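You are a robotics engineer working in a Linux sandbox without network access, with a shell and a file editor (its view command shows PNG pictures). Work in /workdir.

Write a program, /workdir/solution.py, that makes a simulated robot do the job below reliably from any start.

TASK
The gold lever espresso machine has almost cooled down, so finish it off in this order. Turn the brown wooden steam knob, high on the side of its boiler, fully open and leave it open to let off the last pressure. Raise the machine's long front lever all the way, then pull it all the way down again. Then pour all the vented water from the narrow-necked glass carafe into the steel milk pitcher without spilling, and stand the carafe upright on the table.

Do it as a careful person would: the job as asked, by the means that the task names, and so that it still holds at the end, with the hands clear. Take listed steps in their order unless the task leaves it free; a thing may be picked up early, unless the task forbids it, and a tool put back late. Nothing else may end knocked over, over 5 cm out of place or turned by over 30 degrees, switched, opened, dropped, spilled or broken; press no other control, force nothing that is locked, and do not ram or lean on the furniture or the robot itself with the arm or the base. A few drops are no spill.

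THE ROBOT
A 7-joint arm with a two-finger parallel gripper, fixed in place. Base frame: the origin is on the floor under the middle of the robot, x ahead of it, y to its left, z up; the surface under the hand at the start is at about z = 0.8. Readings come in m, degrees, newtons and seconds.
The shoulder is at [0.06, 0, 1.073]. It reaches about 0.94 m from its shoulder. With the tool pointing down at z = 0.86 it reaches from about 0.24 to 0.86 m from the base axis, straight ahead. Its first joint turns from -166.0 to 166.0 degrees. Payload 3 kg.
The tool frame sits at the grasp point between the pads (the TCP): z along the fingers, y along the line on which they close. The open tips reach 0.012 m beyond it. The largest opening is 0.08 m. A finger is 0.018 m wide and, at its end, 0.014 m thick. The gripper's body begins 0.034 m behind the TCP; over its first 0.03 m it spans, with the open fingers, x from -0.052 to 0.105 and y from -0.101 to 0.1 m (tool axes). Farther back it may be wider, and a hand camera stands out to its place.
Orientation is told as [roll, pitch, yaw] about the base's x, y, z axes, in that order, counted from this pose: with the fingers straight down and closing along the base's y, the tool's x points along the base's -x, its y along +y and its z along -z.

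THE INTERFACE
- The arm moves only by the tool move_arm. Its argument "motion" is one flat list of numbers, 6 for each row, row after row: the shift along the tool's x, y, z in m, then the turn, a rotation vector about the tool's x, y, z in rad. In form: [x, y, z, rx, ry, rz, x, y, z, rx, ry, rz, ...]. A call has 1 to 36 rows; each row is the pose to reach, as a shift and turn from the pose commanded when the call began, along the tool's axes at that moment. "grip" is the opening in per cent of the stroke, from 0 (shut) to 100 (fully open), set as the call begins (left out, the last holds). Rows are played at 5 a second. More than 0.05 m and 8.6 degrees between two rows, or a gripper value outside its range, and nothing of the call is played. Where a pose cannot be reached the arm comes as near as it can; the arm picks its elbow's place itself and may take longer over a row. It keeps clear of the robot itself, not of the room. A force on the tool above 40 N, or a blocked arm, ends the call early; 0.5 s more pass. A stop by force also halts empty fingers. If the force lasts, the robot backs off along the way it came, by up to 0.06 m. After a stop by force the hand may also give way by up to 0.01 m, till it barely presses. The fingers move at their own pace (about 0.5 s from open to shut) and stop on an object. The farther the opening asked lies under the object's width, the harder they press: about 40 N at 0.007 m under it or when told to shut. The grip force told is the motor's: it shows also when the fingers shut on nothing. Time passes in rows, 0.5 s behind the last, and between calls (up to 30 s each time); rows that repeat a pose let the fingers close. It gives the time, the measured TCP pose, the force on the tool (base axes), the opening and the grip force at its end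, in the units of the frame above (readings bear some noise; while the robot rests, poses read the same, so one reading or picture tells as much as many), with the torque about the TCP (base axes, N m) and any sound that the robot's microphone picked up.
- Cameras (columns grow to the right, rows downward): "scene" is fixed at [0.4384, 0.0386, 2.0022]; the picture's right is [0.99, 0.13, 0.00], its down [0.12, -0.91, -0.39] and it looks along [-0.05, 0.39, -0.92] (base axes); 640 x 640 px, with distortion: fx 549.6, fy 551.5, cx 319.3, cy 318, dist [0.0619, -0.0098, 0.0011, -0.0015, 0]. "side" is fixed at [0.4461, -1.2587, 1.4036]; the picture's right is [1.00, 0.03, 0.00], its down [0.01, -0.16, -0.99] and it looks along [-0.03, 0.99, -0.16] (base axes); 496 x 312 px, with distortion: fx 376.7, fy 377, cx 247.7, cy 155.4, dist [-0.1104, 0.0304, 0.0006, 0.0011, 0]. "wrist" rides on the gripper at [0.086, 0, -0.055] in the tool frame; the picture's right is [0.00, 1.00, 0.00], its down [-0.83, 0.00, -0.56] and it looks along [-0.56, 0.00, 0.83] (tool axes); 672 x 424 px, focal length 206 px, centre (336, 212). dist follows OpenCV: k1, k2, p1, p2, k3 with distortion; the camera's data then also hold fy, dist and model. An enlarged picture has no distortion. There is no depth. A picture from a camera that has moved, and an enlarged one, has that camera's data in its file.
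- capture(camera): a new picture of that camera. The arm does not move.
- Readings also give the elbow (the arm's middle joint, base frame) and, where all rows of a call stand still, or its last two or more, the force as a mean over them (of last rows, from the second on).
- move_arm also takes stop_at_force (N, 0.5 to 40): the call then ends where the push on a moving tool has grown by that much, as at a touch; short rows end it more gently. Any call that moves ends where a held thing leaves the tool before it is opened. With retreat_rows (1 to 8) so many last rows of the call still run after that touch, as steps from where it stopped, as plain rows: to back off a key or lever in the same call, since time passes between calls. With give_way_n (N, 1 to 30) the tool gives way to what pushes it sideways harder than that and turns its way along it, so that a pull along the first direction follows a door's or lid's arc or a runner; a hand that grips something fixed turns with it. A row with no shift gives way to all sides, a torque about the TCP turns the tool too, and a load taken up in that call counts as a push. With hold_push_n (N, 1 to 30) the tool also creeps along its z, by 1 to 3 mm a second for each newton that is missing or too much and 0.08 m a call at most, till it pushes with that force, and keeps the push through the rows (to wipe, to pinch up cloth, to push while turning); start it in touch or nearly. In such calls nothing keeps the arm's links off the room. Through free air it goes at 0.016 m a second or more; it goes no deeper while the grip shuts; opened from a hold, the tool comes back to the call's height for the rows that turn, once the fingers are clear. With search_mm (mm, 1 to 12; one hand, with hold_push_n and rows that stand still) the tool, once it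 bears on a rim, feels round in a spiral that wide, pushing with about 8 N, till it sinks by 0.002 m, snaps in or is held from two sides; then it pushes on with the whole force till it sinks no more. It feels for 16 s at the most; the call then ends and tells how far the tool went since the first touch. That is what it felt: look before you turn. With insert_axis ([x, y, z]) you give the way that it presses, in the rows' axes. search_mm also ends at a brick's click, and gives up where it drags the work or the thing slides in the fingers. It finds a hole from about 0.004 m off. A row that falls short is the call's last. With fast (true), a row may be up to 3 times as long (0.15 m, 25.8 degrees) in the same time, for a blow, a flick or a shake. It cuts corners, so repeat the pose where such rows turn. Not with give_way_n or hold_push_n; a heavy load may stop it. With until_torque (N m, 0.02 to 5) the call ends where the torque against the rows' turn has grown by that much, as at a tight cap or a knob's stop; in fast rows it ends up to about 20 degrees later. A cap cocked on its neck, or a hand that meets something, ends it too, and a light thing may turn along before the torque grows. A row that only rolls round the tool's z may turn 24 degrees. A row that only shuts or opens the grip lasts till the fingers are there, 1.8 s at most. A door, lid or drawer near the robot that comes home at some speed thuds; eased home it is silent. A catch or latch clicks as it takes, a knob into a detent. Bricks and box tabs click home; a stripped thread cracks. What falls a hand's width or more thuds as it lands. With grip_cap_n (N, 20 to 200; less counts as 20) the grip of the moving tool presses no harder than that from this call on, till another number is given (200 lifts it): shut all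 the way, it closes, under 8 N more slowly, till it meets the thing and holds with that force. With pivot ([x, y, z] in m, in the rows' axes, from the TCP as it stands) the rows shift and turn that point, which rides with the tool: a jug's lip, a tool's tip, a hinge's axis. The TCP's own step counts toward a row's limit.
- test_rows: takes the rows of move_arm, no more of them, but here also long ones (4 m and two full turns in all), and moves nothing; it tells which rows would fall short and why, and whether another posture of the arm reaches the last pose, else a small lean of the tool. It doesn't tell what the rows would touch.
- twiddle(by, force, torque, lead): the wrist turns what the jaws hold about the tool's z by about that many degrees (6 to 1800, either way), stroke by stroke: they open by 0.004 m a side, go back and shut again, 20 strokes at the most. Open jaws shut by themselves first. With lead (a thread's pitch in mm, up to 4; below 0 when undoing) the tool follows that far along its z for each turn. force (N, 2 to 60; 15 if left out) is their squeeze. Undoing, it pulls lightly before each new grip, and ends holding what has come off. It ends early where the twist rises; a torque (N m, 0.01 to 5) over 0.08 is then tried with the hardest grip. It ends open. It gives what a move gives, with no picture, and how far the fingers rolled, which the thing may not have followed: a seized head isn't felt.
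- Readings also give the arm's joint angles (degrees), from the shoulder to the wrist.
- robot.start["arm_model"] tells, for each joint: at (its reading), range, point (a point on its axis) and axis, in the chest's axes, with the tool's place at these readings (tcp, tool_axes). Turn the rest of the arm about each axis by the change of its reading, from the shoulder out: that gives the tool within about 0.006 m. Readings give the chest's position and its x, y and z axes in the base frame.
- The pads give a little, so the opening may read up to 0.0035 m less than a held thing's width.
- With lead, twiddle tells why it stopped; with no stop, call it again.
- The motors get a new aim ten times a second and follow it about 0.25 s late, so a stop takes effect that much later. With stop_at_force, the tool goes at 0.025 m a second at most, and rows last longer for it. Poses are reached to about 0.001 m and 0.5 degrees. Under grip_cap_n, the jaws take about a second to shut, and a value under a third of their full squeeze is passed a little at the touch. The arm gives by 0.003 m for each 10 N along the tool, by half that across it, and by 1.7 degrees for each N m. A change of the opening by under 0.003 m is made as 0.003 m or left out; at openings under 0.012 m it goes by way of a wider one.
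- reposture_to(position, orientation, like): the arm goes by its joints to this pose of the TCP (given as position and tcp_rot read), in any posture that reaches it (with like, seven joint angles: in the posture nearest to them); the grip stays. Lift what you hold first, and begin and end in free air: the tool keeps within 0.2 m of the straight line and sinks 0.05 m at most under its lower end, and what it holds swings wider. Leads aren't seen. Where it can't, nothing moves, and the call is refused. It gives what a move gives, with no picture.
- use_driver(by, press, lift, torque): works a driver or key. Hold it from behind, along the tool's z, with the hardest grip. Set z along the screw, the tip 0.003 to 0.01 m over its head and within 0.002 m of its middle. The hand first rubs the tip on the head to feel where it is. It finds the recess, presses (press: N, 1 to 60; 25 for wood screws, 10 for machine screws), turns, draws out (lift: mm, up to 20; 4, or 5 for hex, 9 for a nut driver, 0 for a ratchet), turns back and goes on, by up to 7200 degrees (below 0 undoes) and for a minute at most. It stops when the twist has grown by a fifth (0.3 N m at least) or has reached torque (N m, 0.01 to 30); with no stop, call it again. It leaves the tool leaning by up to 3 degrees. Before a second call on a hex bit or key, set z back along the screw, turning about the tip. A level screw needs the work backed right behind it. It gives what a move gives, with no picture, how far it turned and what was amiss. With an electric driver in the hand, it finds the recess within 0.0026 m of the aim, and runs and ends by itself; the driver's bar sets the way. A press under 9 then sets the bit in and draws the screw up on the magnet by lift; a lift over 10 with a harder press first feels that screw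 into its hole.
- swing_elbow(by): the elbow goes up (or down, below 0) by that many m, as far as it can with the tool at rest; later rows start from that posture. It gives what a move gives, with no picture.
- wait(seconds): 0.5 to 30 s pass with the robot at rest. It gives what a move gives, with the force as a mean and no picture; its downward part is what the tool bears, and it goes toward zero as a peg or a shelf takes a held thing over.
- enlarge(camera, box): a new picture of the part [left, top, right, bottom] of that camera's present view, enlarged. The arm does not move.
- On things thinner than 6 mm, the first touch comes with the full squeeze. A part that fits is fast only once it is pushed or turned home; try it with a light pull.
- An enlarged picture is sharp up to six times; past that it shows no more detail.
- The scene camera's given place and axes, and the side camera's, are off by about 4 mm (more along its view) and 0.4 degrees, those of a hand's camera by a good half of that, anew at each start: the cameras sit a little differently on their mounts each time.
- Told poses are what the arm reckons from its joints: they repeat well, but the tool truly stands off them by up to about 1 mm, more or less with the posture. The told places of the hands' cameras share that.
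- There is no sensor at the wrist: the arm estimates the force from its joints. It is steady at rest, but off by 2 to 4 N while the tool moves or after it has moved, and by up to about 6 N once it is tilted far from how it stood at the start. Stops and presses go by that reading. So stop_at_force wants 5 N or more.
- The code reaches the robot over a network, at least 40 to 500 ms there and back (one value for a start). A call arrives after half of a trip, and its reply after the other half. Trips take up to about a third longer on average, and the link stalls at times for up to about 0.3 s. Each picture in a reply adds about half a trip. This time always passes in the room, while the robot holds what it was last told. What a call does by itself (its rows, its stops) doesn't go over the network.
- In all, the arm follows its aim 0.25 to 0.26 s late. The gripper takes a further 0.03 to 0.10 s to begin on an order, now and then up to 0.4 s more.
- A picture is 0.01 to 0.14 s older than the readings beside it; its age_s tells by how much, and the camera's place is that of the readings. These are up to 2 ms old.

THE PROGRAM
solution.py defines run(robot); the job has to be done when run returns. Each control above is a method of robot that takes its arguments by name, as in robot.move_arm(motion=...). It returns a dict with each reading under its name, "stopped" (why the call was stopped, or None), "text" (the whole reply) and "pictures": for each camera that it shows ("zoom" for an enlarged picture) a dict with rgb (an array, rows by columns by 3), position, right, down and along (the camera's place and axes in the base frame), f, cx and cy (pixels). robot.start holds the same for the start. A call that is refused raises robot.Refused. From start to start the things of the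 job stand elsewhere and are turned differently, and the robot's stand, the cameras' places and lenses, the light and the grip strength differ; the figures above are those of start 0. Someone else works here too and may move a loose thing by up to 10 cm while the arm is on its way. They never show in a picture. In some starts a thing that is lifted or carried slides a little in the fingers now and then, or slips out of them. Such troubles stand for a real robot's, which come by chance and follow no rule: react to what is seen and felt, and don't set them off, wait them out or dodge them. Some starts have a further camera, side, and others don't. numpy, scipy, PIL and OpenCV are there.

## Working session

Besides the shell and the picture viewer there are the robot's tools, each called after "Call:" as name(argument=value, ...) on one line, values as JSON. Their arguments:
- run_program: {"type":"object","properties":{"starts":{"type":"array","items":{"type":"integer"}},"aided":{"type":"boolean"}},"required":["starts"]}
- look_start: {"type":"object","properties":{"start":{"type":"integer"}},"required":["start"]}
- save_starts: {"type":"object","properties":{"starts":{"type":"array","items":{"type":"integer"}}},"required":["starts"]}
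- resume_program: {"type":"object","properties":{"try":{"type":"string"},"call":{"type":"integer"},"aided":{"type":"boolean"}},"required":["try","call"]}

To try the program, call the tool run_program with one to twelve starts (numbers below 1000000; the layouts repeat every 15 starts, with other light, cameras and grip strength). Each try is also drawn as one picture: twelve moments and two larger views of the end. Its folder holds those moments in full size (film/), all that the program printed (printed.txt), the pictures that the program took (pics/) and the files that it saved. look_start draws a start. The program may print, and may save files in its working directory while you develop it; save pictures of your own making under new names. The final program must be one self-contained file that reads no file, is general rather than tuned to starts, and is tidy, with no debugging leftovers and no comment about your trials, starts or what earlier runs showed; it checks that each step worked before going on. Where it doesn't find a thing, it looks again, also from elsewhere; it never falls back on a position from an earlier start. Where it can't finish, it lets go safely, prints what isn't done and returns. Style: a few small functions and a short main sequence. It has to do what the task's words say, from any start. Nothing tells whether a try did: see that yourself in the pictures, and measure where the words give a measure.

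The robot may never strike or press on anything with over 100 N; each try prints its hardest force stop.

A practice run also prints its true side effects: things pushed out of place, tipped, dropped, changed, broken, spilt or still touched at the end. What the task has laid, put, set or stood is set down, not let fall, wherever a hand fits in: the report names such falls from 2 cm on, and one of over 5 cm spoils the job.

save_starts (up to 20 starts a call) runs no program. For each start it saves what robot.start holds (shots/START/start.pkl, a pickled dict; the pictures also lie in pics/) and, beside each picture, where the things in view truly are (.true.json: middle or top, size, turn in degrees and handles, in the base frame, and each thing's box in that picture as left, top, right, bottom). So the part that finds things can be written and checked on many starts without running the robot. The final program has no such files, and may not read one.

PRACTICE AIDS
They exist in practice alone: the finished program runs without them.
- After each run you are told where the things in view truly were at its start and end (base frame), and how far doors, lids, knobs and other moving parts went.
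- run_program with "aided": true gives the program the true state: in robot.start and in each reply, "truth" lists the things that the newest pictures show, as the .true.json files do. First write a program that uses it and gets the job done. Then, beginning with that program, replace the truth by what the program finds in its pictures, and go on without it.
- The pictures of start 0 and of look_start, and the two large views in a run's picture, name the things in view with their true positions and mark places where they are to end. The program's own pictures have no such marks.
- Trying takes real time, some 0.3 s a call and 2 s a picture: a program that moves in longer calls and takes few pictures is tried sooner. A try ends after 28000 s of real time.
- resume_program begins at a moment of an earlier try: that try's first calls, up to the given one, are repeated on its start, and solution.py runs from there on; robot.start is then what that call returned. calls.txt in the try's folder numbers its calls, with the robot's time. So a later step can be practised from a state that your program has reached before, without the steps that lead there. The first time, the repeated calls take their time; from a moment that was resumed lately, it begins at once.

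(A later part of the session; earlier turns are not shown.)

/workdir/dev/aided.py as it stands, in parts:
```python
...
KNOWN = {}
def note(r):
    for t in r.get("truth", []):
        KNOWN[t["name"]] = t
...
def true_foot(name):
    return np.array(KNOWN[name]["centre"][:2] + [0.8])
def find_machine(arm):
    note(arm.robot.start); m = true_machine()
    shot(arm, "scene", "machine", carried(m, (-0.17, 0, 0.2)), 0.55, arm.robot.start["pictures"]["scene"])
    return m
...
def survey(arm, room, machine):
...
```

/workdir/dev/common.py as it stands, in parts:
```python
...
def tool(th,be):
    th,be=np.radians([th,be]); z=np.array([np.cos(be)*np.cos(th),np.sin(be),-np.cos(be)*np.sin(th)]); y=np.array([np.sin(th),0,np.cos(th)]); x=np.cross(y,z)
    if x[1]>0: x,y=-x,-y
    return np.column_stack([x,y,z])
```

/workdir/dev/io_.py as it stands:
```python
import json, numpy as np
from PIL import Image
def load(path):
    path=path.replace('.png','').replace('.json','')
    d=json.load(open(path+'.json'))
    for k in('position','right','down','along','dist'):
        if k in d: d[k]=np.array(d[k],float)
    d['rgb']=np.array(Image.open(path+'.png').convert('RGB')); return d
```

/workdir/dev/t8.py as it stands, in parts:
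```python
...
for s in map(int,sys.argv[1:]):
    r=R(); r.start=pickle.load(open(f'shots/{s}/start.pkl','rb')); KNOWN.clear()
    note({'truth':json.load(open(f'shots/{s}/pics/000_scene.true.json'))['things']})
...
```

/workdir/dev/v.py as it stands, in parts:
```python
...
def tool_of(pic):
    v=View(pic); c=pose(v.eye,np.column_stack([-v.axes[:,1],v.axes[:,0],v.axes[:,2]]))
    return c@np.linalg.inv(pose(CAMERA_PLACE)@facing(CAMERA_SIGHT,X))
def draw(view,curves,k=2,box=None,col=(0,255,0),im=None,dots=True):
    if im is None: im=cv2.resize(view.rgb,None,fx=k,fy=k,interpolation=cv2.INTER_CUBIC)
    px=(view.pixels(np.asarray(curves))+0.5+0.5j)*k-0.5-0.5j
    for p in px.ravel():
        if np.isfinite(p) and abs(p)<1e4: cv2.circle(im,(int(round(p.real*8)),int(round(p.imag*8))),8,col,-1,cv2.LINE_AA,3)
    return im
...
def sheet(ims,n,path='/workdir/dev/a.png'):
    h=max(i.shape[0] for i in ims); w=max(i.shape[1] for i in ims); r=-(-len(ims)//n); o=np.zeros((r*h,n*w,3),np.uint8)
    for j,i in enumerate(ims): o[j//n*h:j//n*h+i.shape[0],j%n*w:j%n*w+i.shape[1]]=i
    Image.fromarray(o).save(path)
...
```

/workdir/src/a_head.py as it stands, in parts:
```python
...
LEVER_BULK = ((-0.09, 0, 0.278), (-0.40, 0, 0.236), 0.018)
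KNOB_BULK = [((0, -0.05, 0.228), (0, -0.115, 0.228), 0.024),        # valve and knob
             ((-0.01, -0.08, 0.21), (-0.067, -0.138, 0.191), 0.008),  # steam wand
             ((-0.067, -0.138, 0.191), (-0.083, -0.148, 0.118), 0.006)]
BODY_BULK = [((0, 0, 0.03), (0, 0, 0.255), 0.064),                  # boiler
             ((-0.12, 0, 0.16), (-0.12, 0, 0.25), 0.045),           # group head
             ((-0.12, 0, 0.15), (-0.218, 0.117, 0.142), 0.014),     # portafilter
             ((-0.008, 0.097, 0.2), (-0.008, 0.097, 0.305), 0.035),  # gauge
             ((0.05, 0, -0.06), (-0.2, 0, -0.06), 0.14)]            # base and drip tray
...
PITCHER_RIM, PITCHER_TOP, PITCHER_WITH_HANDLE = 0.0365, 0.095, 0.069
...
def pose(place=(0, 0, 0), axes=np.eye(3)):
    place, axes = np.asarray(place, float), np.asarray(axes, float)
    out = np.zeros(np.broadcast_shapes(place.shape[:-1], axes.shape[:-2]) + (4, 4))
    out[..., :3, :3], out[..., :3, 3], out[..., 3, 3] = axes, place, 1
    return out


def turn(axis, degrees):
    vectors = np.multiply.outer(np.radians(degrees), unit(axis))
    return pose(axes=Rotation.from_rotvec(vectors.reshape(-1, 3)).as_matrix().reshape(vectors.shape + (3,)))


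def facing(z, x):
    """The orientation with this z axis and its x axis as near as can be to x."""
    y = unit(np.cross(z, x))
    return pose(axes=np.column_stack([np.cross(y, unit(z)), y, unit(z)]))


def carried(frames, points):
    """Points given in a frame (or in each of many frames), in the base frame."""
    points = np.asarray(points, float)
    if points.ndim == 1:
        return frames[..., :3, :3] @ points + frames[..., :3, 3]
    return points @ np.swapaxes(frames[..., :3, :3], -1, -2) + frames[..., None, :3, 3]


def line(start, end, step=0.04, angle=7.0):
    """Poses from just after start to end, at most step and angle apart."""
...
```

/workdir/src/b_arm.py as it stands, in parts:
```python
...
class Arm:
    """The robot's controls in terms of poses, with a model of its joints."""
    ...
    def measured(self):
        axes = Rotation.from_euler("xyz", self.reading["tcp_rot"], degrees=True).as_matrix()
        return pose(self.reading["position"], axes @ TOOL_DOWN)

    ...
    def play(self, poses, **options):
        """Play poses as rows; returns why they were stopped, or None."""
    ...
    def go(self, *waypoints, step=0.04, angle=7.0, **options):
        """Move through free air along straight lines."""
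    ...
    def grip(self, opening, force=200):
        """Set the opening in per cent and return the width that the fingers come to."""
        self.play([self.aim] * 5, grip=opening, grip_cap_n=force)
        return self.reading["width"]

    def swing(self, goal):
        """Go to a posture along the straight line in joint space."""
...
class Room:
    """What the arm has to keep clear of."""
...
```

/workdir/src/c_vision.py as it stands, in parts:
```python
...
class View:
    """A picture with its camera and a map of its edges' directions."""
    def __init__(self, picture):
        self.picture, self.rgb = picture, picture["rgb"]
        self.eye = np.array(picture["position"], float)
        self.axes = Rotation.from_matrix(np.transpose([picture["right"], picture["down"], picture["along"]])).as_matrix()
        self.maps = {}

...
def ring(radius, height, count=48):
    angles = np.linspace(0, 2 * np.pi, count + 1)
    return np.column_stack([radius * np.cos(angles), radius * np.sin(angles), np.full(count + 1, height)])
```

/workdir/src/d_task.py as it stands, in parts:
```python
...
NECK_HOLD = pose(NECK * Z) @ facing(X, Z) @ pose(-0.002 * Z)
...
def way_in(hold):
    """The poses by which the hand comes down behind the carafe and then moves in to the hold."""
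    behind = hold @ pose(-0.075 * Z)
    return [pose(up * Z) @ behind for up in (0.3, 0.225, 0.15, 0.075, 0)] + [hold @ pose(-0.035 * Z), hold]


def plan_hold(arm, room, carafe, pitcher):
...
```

View /workdir/dev/a.png

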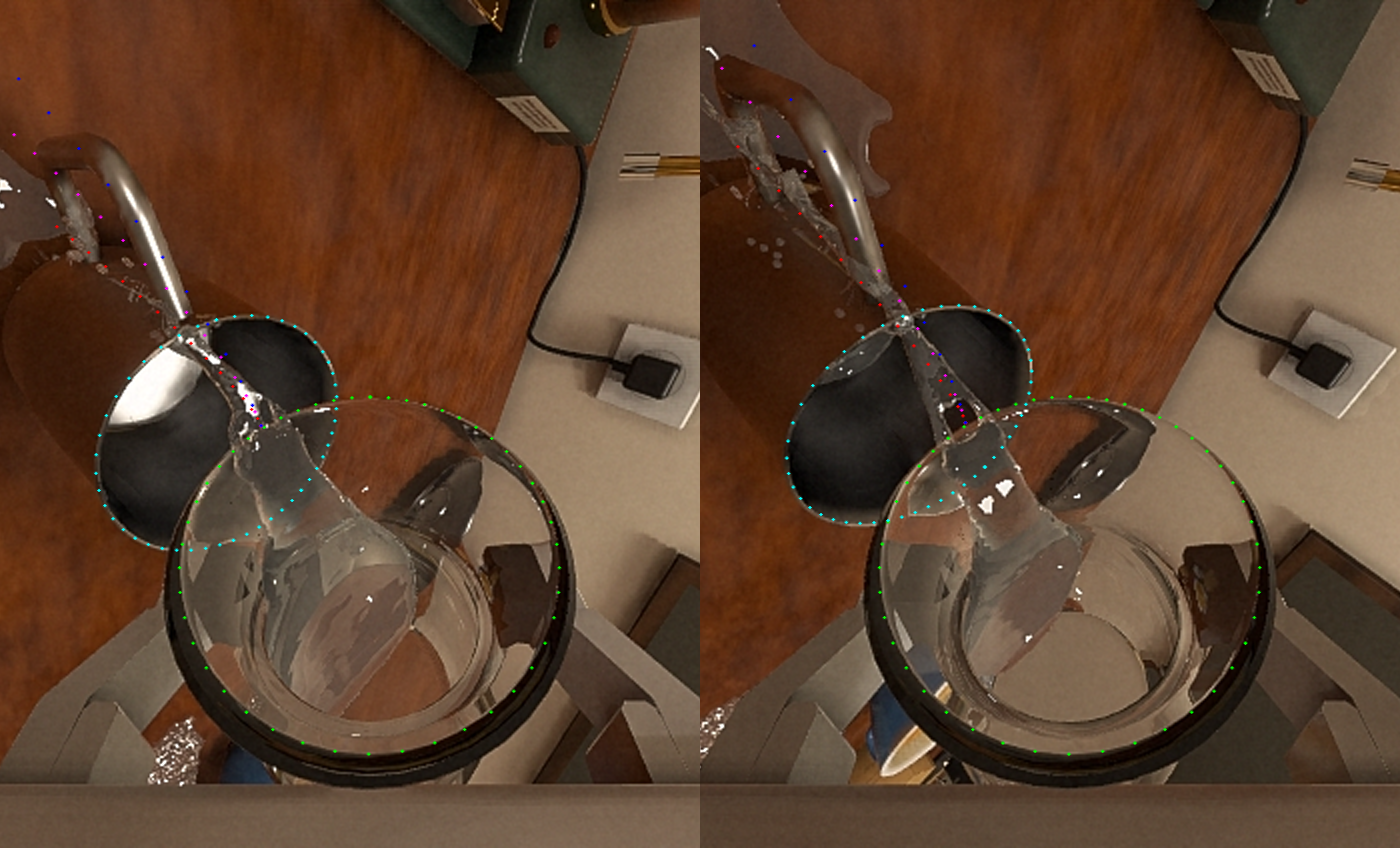

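```bash
cd /workdir; cat > dev/e7.py <<'EOF'

def run(robot):
    global NECK_HOLD
    arm = Arm(robot)
    machine = find_machine(arm)
    room = Room(machine, BODY_BULK + KNOB_BULK + [LEVER_BULK])
    carafe, pitcher = survey(arm, room, machine)
    room.columns = [(pitcher, PITCHER_WITH_HANDLE, PITCHER_TOP)]
    yaw, posture = plan_hold(arm, room, carafe, pitcher)
    arm.swing(posture)
    def state(tag):
        r = robot.capture(camera="wrist"); note(r); t = KNOWN["glass carafe"]
        print("  ", tag, (1000 * carried(np.linalg.inv(arm.measured()), t["centre"])).round(1), t["tilt"], r["width"], r["finger_force"], r["ft_force"], r["moment"])
    arm.go(way_in(pose(carafe) @ turn(Z, yaw) @ NECK_HOLD)[4], grip=100)
    for h, cap in ((0.114, 200), (0.108, 200), (0.120, 200), (0.102, 200), (0.114, 40)):
        note(robot.capture(camera="wrist")); carafe = true_foot("glass carafe")
        stand = pose(carafe) @ turn(Z, yaw) @ pose(h * Z) @ facing(X, Z) @ pose(-0.002 * Z)
        arm.go(stand @ pose(-0.03 * Z)); arm.go(stand, step=0.01)
        arm.grip(0, cap); print(h, cap); state("grip")
        up = pose(0.12 * Z) @ stand
        arm.go(up, step=0.015); state("up")
        for a in (30, 45, 58):
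            arm.go(up @ turn(Y, -a), angle=4); robot.wait(seconds=2); state(a)
        arm.go(up); state("back")
        arm.go(pose(0.012 * Z) @ stand, step=0.02)
        arm.play(line(arm.aim, pose(-0.004 * Z) @ stand, 0.001), stop_at_force=6)
        arm.grip(100); arm.go(stand @ pose(-0.05 * Z))
EOF
cat src/a_head.py src/b_arm.py src/d_task.py dev/aided.py dev/e7.py > solution.py
```

```text
(no output)
```

Call:
run_program(starts=[2,0], aided=true)

```text
start 2: the program crashed; ended at 14 s after 14 calls; force stops 0; side effects: carafe is still touched; picture: runs/010_start2/film.png
truly, at the start (base frame, m): steam knob middle [0.636, 0.707, 1.028], turned to 0.0 degrees (shut 0.0, open 120.0); brew lever middle [0.337, 0.578, 1.048], turned to -0.0 degrees (shut 0.0, open 62.0); glass carafe middle [0.351, 0.096, 0.871], turned -45.0 degrees; milk pitcher middle [0.546, 0.45, 0.847], turned -23.0 degrees; wooden table top [0.812, 0.176, 0.8], turned -45.0 degrees
truly, at the end (base frame, m): steam knob middle [0.636, 0.707, 1.028], turned to 0.0 degrees (shut 0.0, open 120.0); brew lever middle [0.337, 0.578, 1.048], turned to -0.0 degrees (shut 0.0, open 62.0); glass carafe middle [0.351, 0.096, 0.871], turned -46.0 degrees; milk pitcher middle [0.546, 0.45, 0.847], turned -23.0 degrees; wooden table top [0.812, 0.176, 0.8], turned -45.0 degrees; espresso cup middle [0.325, 0.269, 0.828], turned -135.0 degrees; basket box lid middle [0.547, 0.138, 0.864], turned to -0.0 degrees (shut 0.0, open 150.0); basket box middle [0.547, 0.143, 0.832], turned 177.0 degrees; espresso cup middle [0.272, 0.343, 0.828], turned 155.0 degrees
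truly, parts that move: steam knob turns from 0 (shut) to 120 (open) degrees: 0 at the start, 0 to 0 on the way, 0 at the end; brew lever turns from 0 (shut) to 62 (open) degrees: -0 at the start, -0 to -0 on the way, -0 at the end; basket box lid turns from 0 (shut) to 150 (open) degrees: -0 at the start, -0 to -0 on the way, -0 at the end
plan 1.0383671222231192 0.19390242590450196 165.0 -45 60 [ 20.  18. -25.  94.  31. 158.  22.] [ 22.  33. -19. 119.  24. 120.   2.]
0.114 200
Traceback (most recent call last):
  File "solution.py", line 598, in run
    arm.grip(0, cap); print(h, cap); state("grip")
                                     ~~~~~^^^^^^^^
  File "solution.py", line 592, in state
    print("  ", tag, (1000 * carried(np.linalg.inv(arm.measured()), t["centre"])).round(1), t["tilt"], r["width"], r["finger_force"], r["ft_force"], r["moment"])
                                                                                                       ~^^^^^^^^^
KeyError: 'width'

start 0: the program crashed; ended at 15 s after 14 calls; force stops 0; side effects: carafe is still touched; picture: runs/010_start0/film.png
truly, at the start (base frame, m): steam knob middle [0.636, 0.707, 1.028], turned to 0.0 degrees (shut 0.0, open 120.0); brew lever middle [0.337, 0.578, 1.048], turned to -0.0 degrees (shut 0.0, open 62.0); glass carafe middle [0.342, 0.166, 0.871], turned -41.0 degrees; milk pitcher middle [0.593, 0.491, 0.847], turned -101.0 degrees; wooden table top [0.812, 0.176, 0.8], turned -45.0 degrees
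truly, at the end (base frame, m): steam knob middle [0.636, 0.707, 1.028], turned to 0.0 degrees (shut 0.0, open 120.0); brew lever middle [0.337, 0.578, 1.048], turned to -0.0 degrees (shut 0.0, open 62.0); glass carafe middle [0.342, 0.166, 0.871], turned -41.0 degrees; milk pitcher middle [0.593, 0.491, 0.847], turned -101.0 degrees; wooden table top [0.812, 0.176, 0.8], turned -45.0 degrees; espresso cup middle [0.4, 0.344, 0.828], turned -135.0 degrees; espresso cup middle [0.347, 0.418, 0.828], turned 155.0 degrees; basket box lid middle [0.622, 0.213, 0.864], turned to -0.0 degrees (shut 0.0, open 150.0); left table drawer middle [0.3, 0.371, 0.707], slid to 0.0 (shut 0.0, open 0.28); basket box middle [0.622, 0.218, 0.832], turned 177.0 degrees
truly, parts that move: steam knob turns from 0 (shut) to 120 (open) degrees: 0 at the start, 0 to 0 on the way, 0 at the end; brew lever turns from 0 (shut) to 62 (open) degrees: -0 at the start, -0 to -0 on the way, -0 at the end; basket box lid turns from 0 (shut) to 150 (open) degrees: -0 at the start, -0 to -0 on the way, -0 at the end; left table drawer slides from 0 (shut) to 280 (open) mm: 0 at the start, 0 to 0 on the way, 0 at the end
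plan 1.0338747132859343 0.21075157390405647 150.0 -45 45 [ 22.   8. -26. 109.  49. 145.  40.] [ 26.  30. -21. 127.  42. 116.   9.]
0.114 200
Traceback (most recent call last):
  File "solution.py", line 598, in run
    arm.grip(0, cap); print(h, cap); state("grip")
                                     ~~~~~^^^^^^^^
  File "solution.py", line 592, in state
    print("  ", tag, (1000 * carried(np.linalg.inv(arm.measured()), t["centre"])).round(1), t["tilt"], r["width"], r["finger_force"], r["ft_force"], r["moment"])
                                                                                                       ~^^^^^^^^^
KeyError: 'width'
```

```bash
cd /workdir; sed -i 's/r = robot.capture(camera="wrist"); note(r); t =/r = robot.capture(camera="wrist"); note(r); r = arm.reading; t =/' dev/e7.py; cat src/a_head.py src/b_arm.py src/d_task.py dev/aided.py dev/e7.py > solution.py
```

```text
(no output)
```

Call:
run_program(starts=[2,0], aided=true)

```text
start 2: the program ran to its end; ended at 161 s after 119 calls; force stops 0; side effects: none; picture: runs/011_start2/film.png
truly, at the start (base frame, m): steam knob middle [0.636, 0.707, 1.028], turned to 0.0 degrees (shut 0.0, open 120.0); brew lever middle [0.337, 0.578, 1.048], turned to -0.0 degrees (shut 0.0, open 62.0); glass carafe middle [0.351, 0.096, 0.871], turned -45.0 degrees; milk pitcher middle [0.546, 0.45, 0.847], turned -23.0 degrees; wooden table top [0.812, 0.176, 0.8], turned -45.0 degrees
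truly, at the end (base frame, m): steam knob middle [0.636, 0.707, 1.028], turned to 0.0 degrees (shut 0.0, open 120.0); brew lever middle [0.337, 0.578, 1.048], turned to -0.0 degrees (shut 0.0, open 62.0); glass carafe middle [0.277, 0.139, 0.871], turned -87.0 degrees; milk pitcher middle [0.546, 0.45, 0.847], turned -23.0 degrees; wooden table top [0.812, 0.176, 0.8], turned -45.0 degrees; espresso cup middle [0.325, 0.269, 0.828], turned -135.0 degrees; basket box lid middle [0.547, 0.138, 0.864], turned to -0.0 degrees (shut 0.0, open 150.0); basket box middle [0.547, 0.143, 0.832], turned 177.0 degrees; espresso cup middle [0.272, 0.343, 0.828], turned 155.0 degrees
truly, parts that move: steam knob turns from 0 (shut) to 120 (open) degrees: 0 at the start, 0 to 0 on the way, 0 at the end; brew lever turns from 0 (shut) to 62 (open) degrees: -0 at the start, -0 to -0 on the way, -0 at the end; basket box lid turns from 0 (shut) to 150 (open) degrees: -0 at the start, -0 to -0 on the way, -0 at the end
iquely determine all angles.
0.114 200
   grip [-43.    0.2   1. ] 0 0.0592 22.7 [-0.2, -0.2, -3.6] [0.26, 0.09, -0.21]
   up [-43.8  -0.1   1.2] 0 0.0592 22.7 [-0.5, -0.3, -6.0] [0.17, 0.05, -0.39]
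   30 [-42.2   0.4  10.5] 20 0.0592 22.8 [-0.8, -0.4, -4.9] [0.12, 0.15, -0.23]
   45 [-42.5   0.2  10.1] 35 0.0592 22.7 [0.5, 0.5, -4.7] [0.05, 0.1, -0.08]
   58 [-42.3  -0.4  10.4] 48 0.0592 23.0 [0.2, 0.0, -4.1] [0.2, 0.17, 0.03]
   back [-43.   -0.1  10.2] 10 0.0592 22.7 [-0.3, -0.3, -6.0] [0.3, -0.03, -0.11]
0.108 200
   grip [-37.1   0.3   2.1] 0 0.0606 23.0 [0.9, 0.7, -3.4] [0.19, 0.01, -0.04]
   up [-38.4   0.3   1.3] 0 0.0606 23.1 [-1.2, -0.7, -6.8] [0.12, 0.18, -0.36]
   30 [-37.7   0.5   1.5] 30 0.0606 22.6 [0.7, -0.7, -4.9] [0.2, 0.11, -0.19]
   45 [-37.9   0.5   6.5] 36 0.0606 23.2 [-0.7, -0.5, -6.4] [0.28, 0.28, 0.06]
   58 [-38.1   0.3   6.1] 49 0.0606 22.8 [0.8, -0.5, -5.0] [-0.02, 0.22, -0.07]
   back [-37.1  -0.    6.3] 9 0.0606 22.7 [0.9, -1.3, -6.0] [0.14, -0.02, -0.29]
0.12 200
   grip [-48.9   0.    1.9] 0 0.0632 22.6 [0.6, -0.5, -2.9] [0.23, 0.01, -0.29]
   up [-49.9  -0.4   1.7] 0 0.0632 23.1 [1.2, -0.2, -7.3] [0.37, 0.04, -0.28]
   30 [-48.5   0.4   7.8] 24 0.0632 22.7 [0.9, 0.0, -5.4] [0.26, 0.12, 0.05]
   45 [-49.3  -0.1   8.1] 38 0.0632 22.3 [0.6, -0.7, -5.0] [0.25, -0.02, -0.22]
   58 [-49.1   0.3   8.6] 52 0.0632 23.0 [0.6, 0.3, -4.8] [0.2, 0.26, -0.08]
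   back [-49.   -0.    8.6] 6 0.0629 23.2 [-0.2, 0.0, -6.5] [0.28, -0.03, -0.25]
0.102 200
   grip [-31.1  -0.1   1.9] 0 0.0621 23.2 [1.1, -0.5, -2.8] [0.31, 0.11, -0.18]
   up [-32.2   0.5   1.7] 0 0.0621 23.3 [-1.0, -0.7, -5.9] [0.23, -0.03, -0.27]
   30 [-31.4  -0.2   2.3] 30 0.0621 22.5 [0.2, -0.9, -5.1] [0.32, 0.19, -0.12]
   45 [-31.5   0.8   7. ] 34 0.0618 22.8 [0.4, 0.2, -5.0] [0.12, 0.19, -0.16]
   58 [-31.8   0.6   6. ] 47 0.0618 22.3 [-0.2, 0.3, -4.2] [0.32, 0.07, 0.0]
   back [-31.3   1.1   6.8] 11 0.0618 22.6 [0.6, 0.5, -5.2] [0.23, -0.1, 0.03]
0.114 40
   grip [-42.9  -0.2   1.5] 0 0.0583 22.8 [0.6, -0.7, -2.9] [0.22, 0.03, -0.27]
   up [-43.1  -0.6   1.6] 0 0.0583 22.9 [0.3, -0.2, -6.6] [0.2, 0.08, -0.08]
   30 [-42.6   0.9   8.4] 22 0.0583 23.1 [0.0, 0.0, -5.4] [0.27, 0.01, -0.09]
   45 [-42.2   0.5   9.2] 37 0.0583 23.6 [1.0, -0.5, -4.9] [0.16, 0.23, -0.21]
   58 [-42.6   1.   12. ] 46 0.0583 22.8 [0.7, 0.5, -4.8] [0.48, 0.28, 0.05]
   back [-42.7   0.7  11.8] 12 0.058 23.2 [0.1, -0.5, -5.4] [0.12, -0.25, -0.09]

start 0: the program ran to its end; ended at 182 s after 119 calls; force stops 0; side effects: carafe tipped; spilled 71 ml or g; something was spilt; picture: runs/011_start0/film.png
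truly, at the start (base frame, m): steam knob middle [0.636, 0.707, 1.028], turned to 0.0 degrees (shut 0.0, open 120.0); brew lever middle [0.337, 0.578, 1.048], turned to -0.0 degrees (shut 0.0, open 62.0); glass carafe middle [0.342, 0.166, 0.871], turned -41.0 degrees; milk pitcher middle [0.593, 0.491, 0.847], turned -101.0 degrees; wooden table top [0.812, 0.176, 0.8], turned -45.0 degrees
truly, at the end (base frame, m): steam knob middle [0.636, 0.707, 1.028], turned to 0.0 degrees (shut 0.0, open 120.0); brew lever middle [0.337, 0.578, 1.048], turned to -0.0 degrees (shut 0.0, open 62.0); glass carafe middle [0.299, 0.189, 0.839], turned -131.0 degrees; milk pitcher middle [0.593, 0.491, 0.847], turned -101.0 degrees; wooden table top [0.812, 0.176, 0.8], turned -45.0 degrees; espresso cup middle [0.4, 0.344, 0.828], turned -135.0 degrees; basket box lid middle [0.622, 0.213, 0.864], turned to -0.0 degrees (shut 0.0, open 150.0); espresso cup middle [0.347, 0.418, 0.828], turned 155.0 degrees; basket box middle [0.622, 0.218, 0.832], turned 177.0 degrees; left table drawer middle [0.3, 0.371, 0.707], slid to 0.0 (shut 0.0, open 0.28)
truly, parts that move: steam knob turns from 0 (shut) to 120 (open) degrees: 0 at the start, 0 to 0 on the way, 0 at the end; brew lever turns from 0 (shut) to 62 (open) degrees: -0 at the start, -0 to -0 on the way, -0 at the end; basket box lid turns from 0 (shut) to 150 (open) degrees: -0 at the start, -0 to -0 on the way, -0 at the end; left table drawer slides from 0 (shut) to 280 (open) mm: 0 at the start, 0 to 0 on the way, 0 at the end
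ero since it is not possible to uniquely determine all angles.
0.114 200
   grip [-43.2  -0.4   1.8] 0 0.058 39.4 [2.1, -1.9, -1.1] [0.56, 0.22, -0.02]
   up [-43.9  -0.9   2.2] 0 0.058 39.8 [-0.7, -1.5, -1.1] [0.35, -0.07, -0.12]
   30 [-43.4   0.2   7.5] 24 0.058 39.9 [3.1, -2.6, -2.2] [0.59, 0.18, -0.07]
   45 [-42.9   0.6   9.3] 38 0.058 39.6 [2.1, -1.2, -2.9] [0.59, 0.23, -0.04]
   58 [-43.    1.4  10.2] 49 0.058 39.6 [0.8, -0.5, -2.1] [0.1, 0.11, 0.09]
   back [-42.2  -0.4  14. ] 8 0.0572 37.2 [2.2, 0.7, -2.5] [0.39, -0.08, 0.25]
0.108 200
   grip [-37.3   0.2   2. ] 0 0.059 39.9 [1.6, -0.9, 1.6] [0.38, -0.06, -0.24]
   up [-37.4  -0.1   1.9] 0 0.059 40.3 [3.6, -0.6, -2.8] [0.31, 0.09, 0.13]
   30 [-37.4   0.7   1.6] 30 0.059 40.0 [3.0, -1.2, -3.0] [0.42, 0.2, 0.07]
   45 [-37.6   0.2   2.4] 45 0.059 39.9 [1.4, -1.3, -2.0] [0.55, 0.21, 0.06]
   58 [-37.9   0.4   3.3] 57 0.059 39.8 [1.4, -2.0, -1.7] [0.4, 0.21, -0.15]
   back [-38.4  -0.2   2.8] 1 0.0587 39.9 [2.7, -1.0, -1.0] [0.3, -0.14, 0.0]
0.12 200
   grip [-49.    0.3   2.3] 0 0.0608 40.0 [3.8, -1.8, 2.2] [0.29, -0.11, -0.07]
   up [-55.1  -1.6   2.1] 1 0.0655 39.7 [2.4, -1.9, -3.3] [0.39, 0.08, -0.11]
   30 [-47.4  -1.   24.4] 8 0.0641 34.1 [1.7, -3.8, -2.1] [0.45, 0.13, -0.12]
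   45 [-37.6  -0.2  33.2] 12 0.0616 37.6 [0.4, -1.3, -1.7] [0.41, -0.08, -0.14]
   58 [-27.4  -0.2  41. ] 13 0.0608 36.0 [1.1, 0.3, -3.8] [0.24, 0.07, 0.05]
   back [-33.1   0.3  35.4] 37 0.0605 33.0 [3.0, -0.3, -2.2] [0.35, -0.21, 0.08]
0.102 200
   grip [-63.1 -19.3  26.8] 92 0.0 31.0 [2.1, -3.0, 1.4] [0.41, 0.01, -0.12]
   up [-183.   -19.3   25.7] 93 0.0 30.8 [2.6, -2.7, 1.9] [0.31, 0.09, -0.18]
   30 [-145.7  -19.3  113.9] 93 0.0 31.0 [2.0, -1.2, -0.2] [0.35, 0.13, 0.03]
   45 [-112.   -20.6  147.4] 93 0.0 31.2 [2.9, -0.9, 0.7] [0.39, 0.18, 0.01]
   58 [-74.6 -19.7 169. ] 93 0.0 31.1 [1.5, -2.5, -1.3] [0.56, 0.07, -0.03]
   back [-183.6  -19.3   26. ] 93 0.0 31.1 [1.4, -2.7, 1.2] [0.47, 0.08, -0.13]
0.114 40
   grip [-74.9   1.2  26.9] 93 0.0 30.5 [2.2, -1.1, 1.8] [0.38, -0.18, -0.05]
   up [-194.9    1.1   26.3] 93 0.0 31.2 [1.5, -1.9, 1.2] [0.34, 0.16, -0.11]
   30 [-155.8    0.8  120.8] 93 0.0 31.3 [2.6, -1.0, 0.6] [0.33, 0.24, 0.09]
   45 [-119.5    0.5  156.5] 93 0.0 31.0 [1.3, -2.1, 0.3] [0.48, 0.1, -0.07]
   58 [-80.6   1.2 180.2] 93 0.0 30.8 [1.0, -2.0, 0.2] [0.58, 0.11, -0.18]
   back [-195.3    0.2   28. ] 93 0.0 30.8 [2.5, 0.4, 0.4] [0.44, 0.15, 0.16]
```

```bash
cd /workdir; ls runs/011_start2/pics | grep png | head -30 | tr '\n' ' '; cat > dev/p2.py <<'EOF'
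exec(open('/workdir/dev/v.py').read())
ims=[]
for run,n,c in (('011_start2',1,(0.351,0.096)),('011_start0',1,(0.342,0.166))):
    fs=sorted(glob.glob(f'runs/{run}/pics/*_wrist.png'))
    pic=load(fs[3]); v=View(pic); tool=tool_of(pic); print(fs[3],tool[:3,3])
    f=pose([*c,0.8])
    im=draw(v,carried(f,ring(0.0355,0.14)),k=4); draw(v,carried(f,ring(0.0325,0.14)),k=4,im=im,col=(0,255,255))
    ims.append(im[700:1650,850:1850])
sheet(ims,2)
EOF
python3 dev/p2.py
```

```text
000_scene.png 000_side.png 000_wrist.png 001_zoom.png 004_wrist.png 005_scene.png 006_zoom.png 007_zoom.png 011_wrist.png 015_wrist.png 018_wrist.png 021_wrist.png 025_wrist.png 029_wrist.png 032_wrist.png 038_wrist.png 043_wrist.png 045_wrist.png 049_wrist.png 053_wrist.png 056_wrist.png 059_wrist.png 065_wrist.png 069_wrist.png 072_wrist.png 076_wrist.png 079_wrist.png 083_wrist.png 086_wrist.png 092_wrist.png runs/011_start2/pics/015_wrist.png [0.3519 0.0951 0.9141]
runs/011_start0/pics/015_wrist.png [0.3426 0.1651 0.9146]
```

View /workdir/dev/a.png

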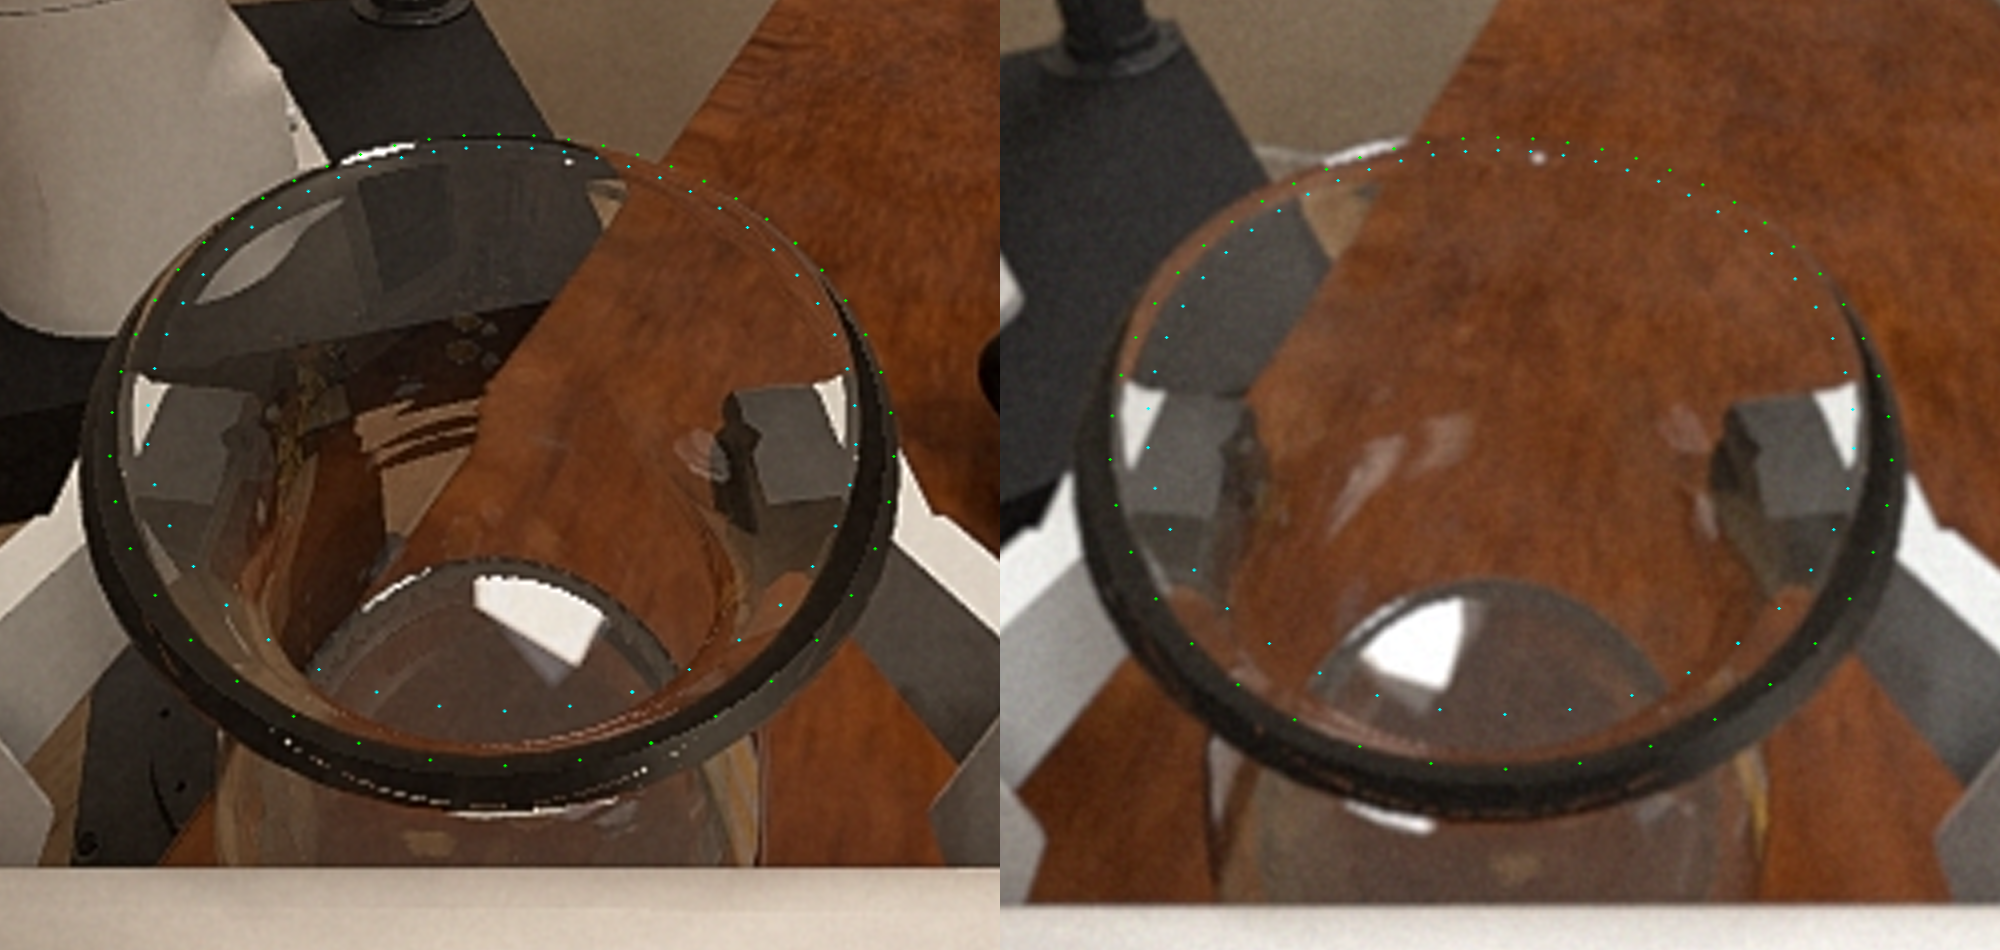

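```bash
cd /workdir; cat > dev/p3.py <<'EOF'
exec(open('/workdir/dev/v.py').read())
ims=[load(f'shots/{s}/pics/000_wrist')['rgb'] for s in range(15)]
mean=np.mean(ims,0).astype(np.uint8)
a=cv2.resize(mean[230:424,100:572],None,fx=4,fy=4,interpolation=cv2.INTER_CUBIC)
b=cv2.resize(ims[2][230:424,100:572],None,fx=4,fy=4,interpolation=cv2.INTER_CUBIC)
for im in (a,b):
    for x in range(100,572,20): cv2.line(im,((x-100)*4,0),((x-100)*4,10),(255,255,0)); cv2.putText(im,str(x),((x-100)*4,24),0,0.4,(255,255,0))
    for y in range(240,424,20): cv2.line(im,(0,(y-230)*4),(10,(y-230)*4),(255,255,0)); cv2.putText(im,str(y),(12,(y-230)*4),0,0.4,(255,255,0))
sheet([a,b],1)
print([load(f'shots/{s}/pics/000_wrist')['f'] for s in range(15)])
print([ (tool_of(load(f'shots/{s}/pics/000_wrist'))[:3,3]-pickle.load(open(f'shots/{s}/start.pkl','rb'))['position']).round(4) for s in range(5)])
EOF
python3 dev/p3.py
```

```text
[206.1, 206.1, 206.1, 206.1, 206.1, 206.1, 206.1, 206.1, 206.1, 206.1, 206.1, 206.1, 206.1, 206.1, 206.1]
[array([-0.0004, -0.0005,  0.0002]), array([ 0.0006, -0.0004, -0.0001]), array([ 0.0009, -0.0008,  0.0002]), array([-0.0003, -0.0004, -0.0002]), array([ 0.001 ,  0.0001, -0.    ])]
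```

View /workdir/dev/a.png

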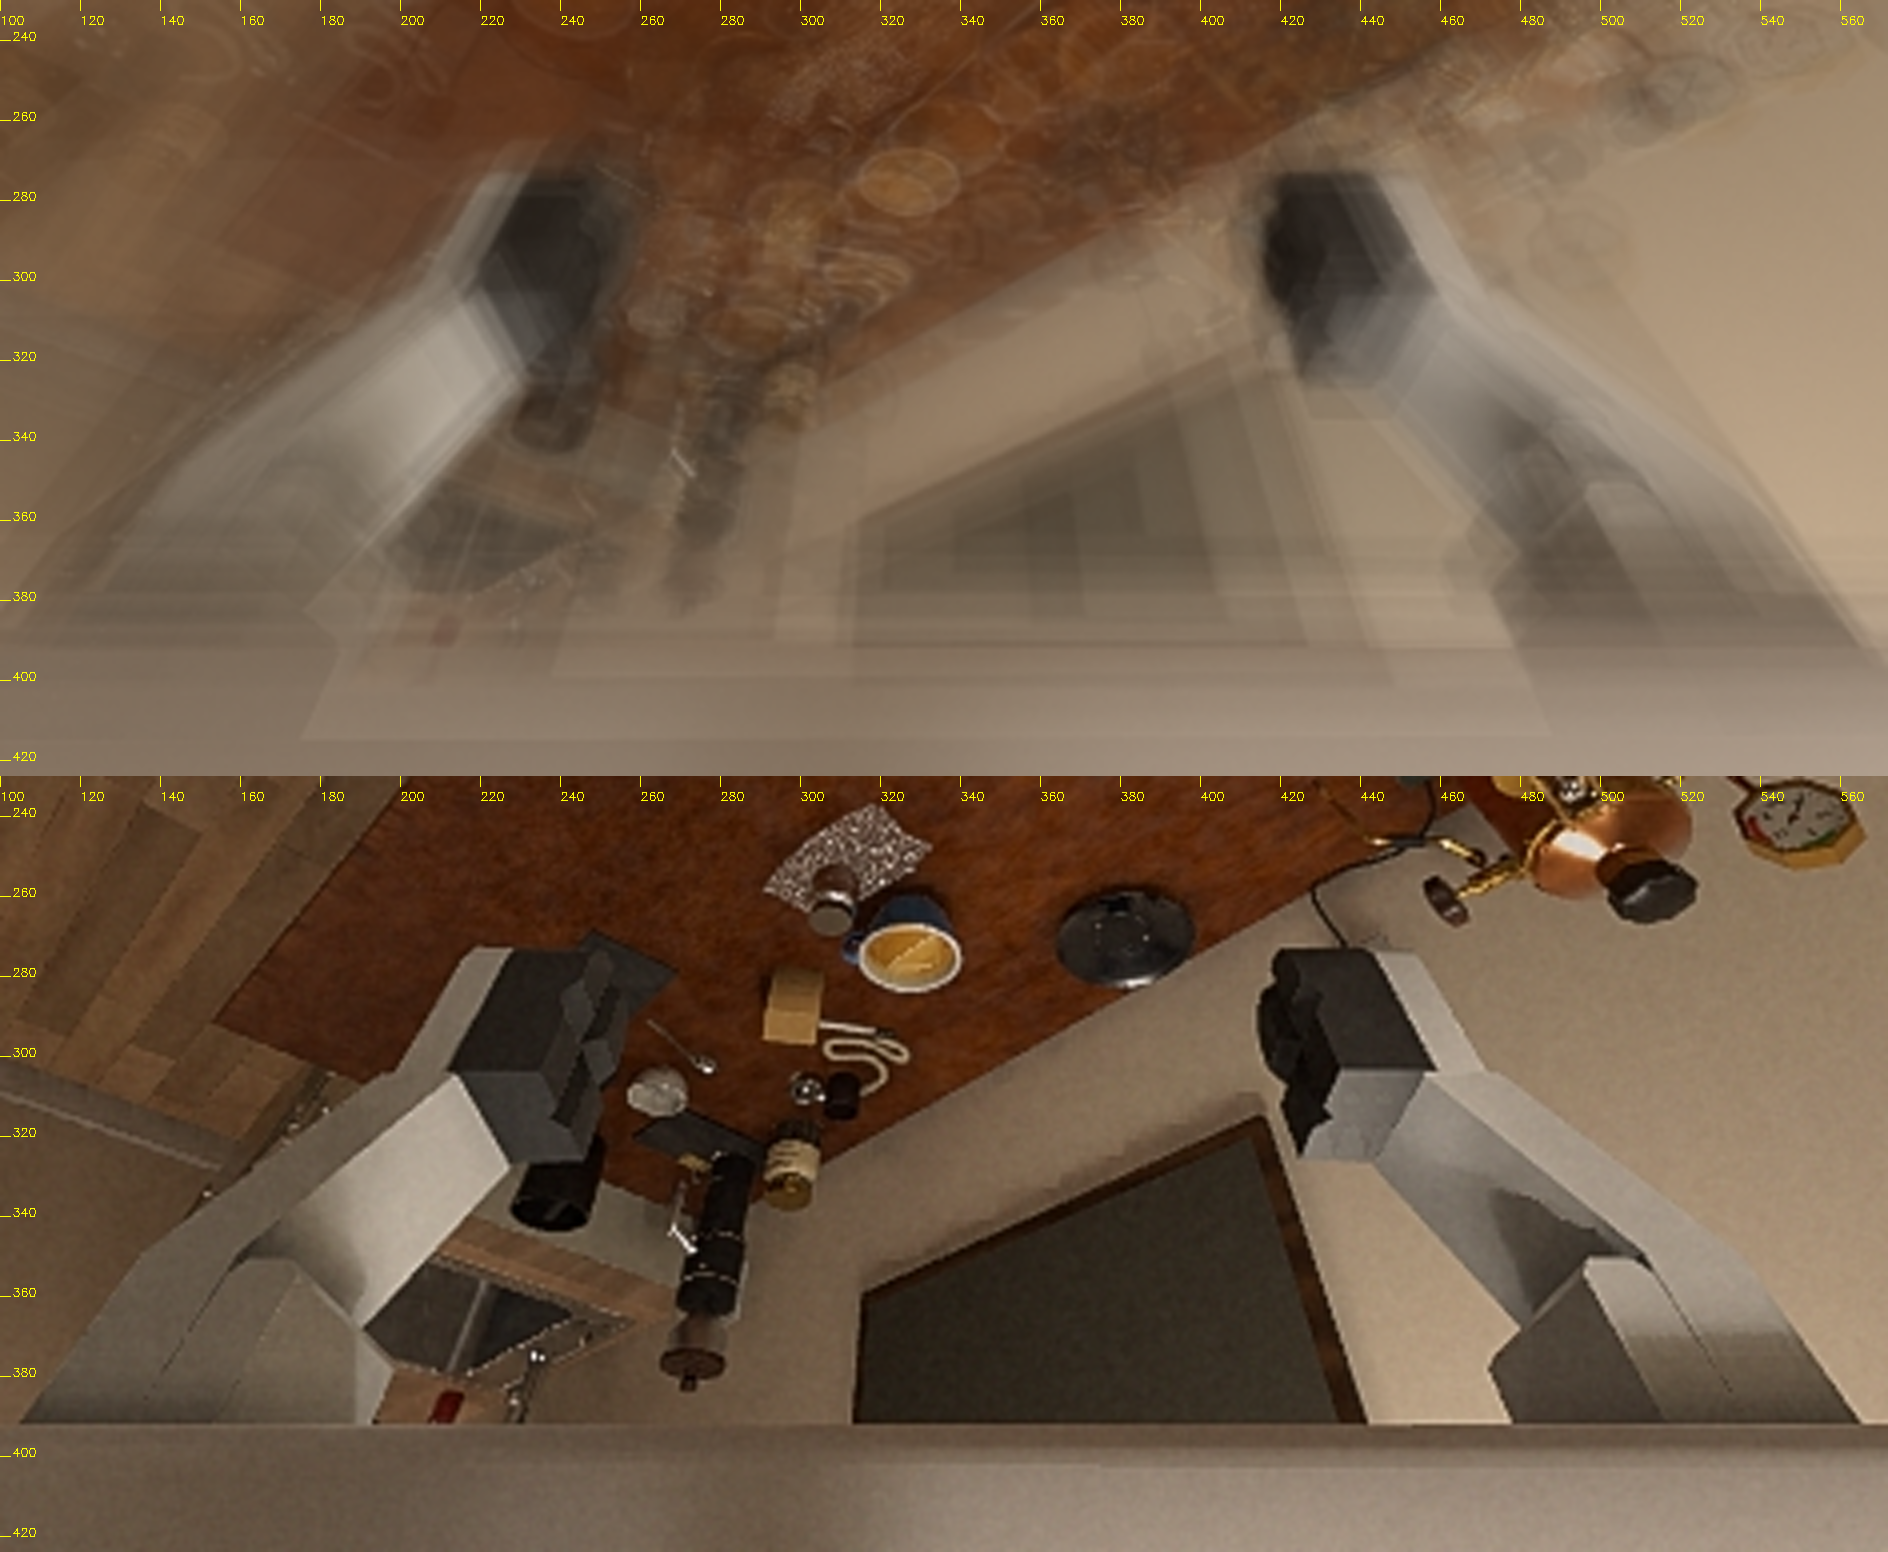

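Call:
save_starts(starts=[15,16,17,18,19,20,21,22,23,24,25,26,27,28,29,30,31,32,33,34])

```text
shots/15: start.pkl, pics/000_scene.true.json, pics/000_wrist.true.json, pics/000_side.true.json
shots/16: start.pkl, pics/000_scene.true.json, pics/000_wrist.true.json, pics/000_side.true.json
shots/17: start.pkl, pics/000_scene.true.json, pics/000_wrist.true.json, pics/000_side.true.json
shots/18: start.pkl, pics/000_scene.true.json, pics/000_wrist.true.json, pics/000_side.true.json
shots/19: start.pkl, pics/000_scene.true.json, pics/000_wrist.true.json, pics/000_side.true.json
shots/20: start.pkl, pics/000_scene.true.json, pics/000_wrist.true.json, pics/000_side.true.json
shots/21: start.pkl, pics/000_scene.true.json, pics/000_wrist.true.json, pics/000_side.true.json
shots/22: start.pkl, pics/000_scene.true.json, pics/000_wrist.true.json, pics/000_side.true.json
shots/23: start.pkl, pics/000_scene.true.json, pics/000_wrist.true.json, pics/000_side.true.json
shots/24: start.pkl, pics/000_scene.true.json, pics/000_wrist.true.json, pics/000_side.true.json
shots/25: start.pkl, pics/000_scene.true.json, pics/000_wrist.true.json, pics/000_side.true.json
shots/26: start.pkl, pics/000_scene.true.json, pics/000_wrist.true.json, pics/000_side.true.json
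shots/27: start.pkl, pics/000_scene.true.json, pics/000_wrist.true.json, pics/000_side.true.json
shots/28: start.pkl, pics/000_scene.true.json, pics/000_wrist.true.json, pics/000_side.true.json
shots/29: start.pkl, pics/000_scene.true.json, pics/000_wrist.true.json, pics/000_side.true.json
shots/30: start.pkl, pics/000_scene.true.json, pics/000_wrist.true.json, pics/000_side.true.json
shots/31: start.pkl, pics/000_scene.true.json, pics/000_wrist.true.json, pics/000_side.true.json
shots/32: start.pkl, pics/000_scene.true.json, pics/000_wrist.true.json, pics/000_side.true.json
shots/33: start.pkl, pics/000_scene.true.json, pics/000_wrist.true.json, pics/000_side.true.json
shots/34: start.pkl, pics/000_scene.true.json, pics/000_wrist.true.json, pics/000_side.true.json
```

Call:
save_starts(starts=[35,36,37,38,39,40,41,42,43,44,45,46,47,48,49,50,51,52,53,54])

```text
shots/35: start.pkl, pics/000_scene.true.json, pics/000_wrist.true.json, pics/000_side.true.json
shots/36: start.pkl, pics/000_scene.true.json, pics/000_wrist.true.json, pics/000_side.true.json
shots/37: start.pkl, pics/000_scene.true.json, pics/000_wrist.true.json, pics/000_side.true.json
shots/38: start.pkl, pics/000_scene.true.json, pics/000_wrist.true.json, pics/000_side.true.json
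shots/39: start.pkl, pics/000_scene.true.json, pics/000_wrist.true.json, pics/000_side.true.json
shots/40: start.pkl, pics/000_scene.true.json, pics/000_wrist.true.json, pics/000_side.true.json
shots/41: start.pkl, pics/000_scene.true.json, pics/000_wrist.true.json, pics/000_side.true.json
shots/42: start.pkl, pics/000_scene.true.json, pics/000_wrist.true.json, pics/000_side.true.json
shots/43: start.pkl, pics/000_scene.true.json, pics/000_wrist.true.json, pics/000_side.true.json
shots/44: start.pkl, pics/000_scene.true.json, pics/000_wrist.true.json, pics/000_side.true.json
shots/45: start.pkl, pics/000_scene.true.json, pics/000_wrist.true.json, pics/000_side.true.json
shots/46: start.pkl, pics/000_scene.true.json, pics/000_wrist.true.json, pics/000_side.true.json
shots/47: start.pkl, pics/000_scene.true.json, pics/000_wrist.true.json, pics/000_side.true.json
shots/48: start.pkl, pics/000_scene.true.json, pics/000_wrist.true.json, pics/000_side.true.json
shots/49: start.pkl, pics/000_scene.true.json, pics/000_wrist.true.json, pics/000_side.true.json
shots/50: start.pkl, pics/000_scene.true.json, pics/000_wrist.true.json, pics/000_side.true.json
shots/51: start.pkl, pics/000_scene.true.json, pics/000_wrist.true.json, pics/000_side.true.json
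shots/52: start.pkl, pics/000_scene.true.json, pics/000_wrist.true.json, pics/000_side.true.json
shots/53: start.pkl, pics/000_scene.true.json, pics/000_wrist.true.json, pics/000_side.true.json
shots/54: start.pkl, pics/000_scene.true.json, pics/000_wrist.true.json, pics/000_side.true.json
```

Call:
save_starts(starts=[55,56,57,58,59,60,61,62,63,64,65,66,67,68,69,70,71,72,73,74])

```text
shots/55: start.pkl, pics/000_scene.true.json, pics/000_wrist.true.json, pics/000_side.true.json
shots/56: start.pkl, pics/000_scene.true.json, pics/000_wrist.true.json, pics/000_side.true.json
shots/57: start.pkl, pics/000_scene.true.json, pics/000_wrist.true.json, pics/000_side.true.json
shots/58: start.pkl, pics/000_scene.true.json, pics/000_wrist.true.json, pics/000_side.true.json
shots/59: start.pkl, pics/000_scene.true.json, pics/000_wrist.true.json, pics/000_side.true.json
shots/60: start.pkl, pics/000_scene.true.json, pics/000_wrist.true.json, pics/000_side.true.json
shots/61: start.pkl, pics/000_scene.true.json, pics/000_wrist.true.json, pics/000_side.true.json
shots/62: start.pkl, pics/000_scene.true.json, pics/000_wrist.true.json, pics/000_side.true.json
shots/63: start.pkl, pics/000_scene.true.json, pics/000_wrist.true.json, pics/000_side.true.json
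shots/64: start.pkl, pics/000_scene.true.json, pics/000_wrist.true.json, pics/000_side.true.json
shots/65: start.pkl, pics/000_scene.true.json, pics/000_wrist.true.json, pics/000_side.true.json
shots/66: start.pkl, pics/000_scene.true.json, pics/000_wrist.true.json, pics/000_side.true.json
shots/67: start.pkl, pics/000_scene.true.json, pics/000_wrist.true.json, pics/000_side.true.json
shots/68: start.pkl, pics/000_scene.true.json, pics/000_wrist.true.json, pics/000_side.true.json
shots/69: start.pkl, pics/000_scene.true.json, pics/000_wrist.true.json, pics/000_side.true.json
shots/70: start.pkl, pics/000_scene.true.json, pics/000_wrist.true.json, pics/000_side.true.json
shots/71: start.pkl, pics/000_scene.true.json, pics/000_wrist.true.json, pics/000_side.true.json
shots/72: start.pkl, pics/000_scene.true.json, pics/000_wrist.true.json, pics/000_side.true.json
shots/73: start.pkl, pics/000_scene.true.json, pics/000_wrist.true.json, pics/000_side.true.json
shots/74: start.pkl, pics/000_scene.true.json, pics/000_wrist.true.json, pics/000_side.true.json
```

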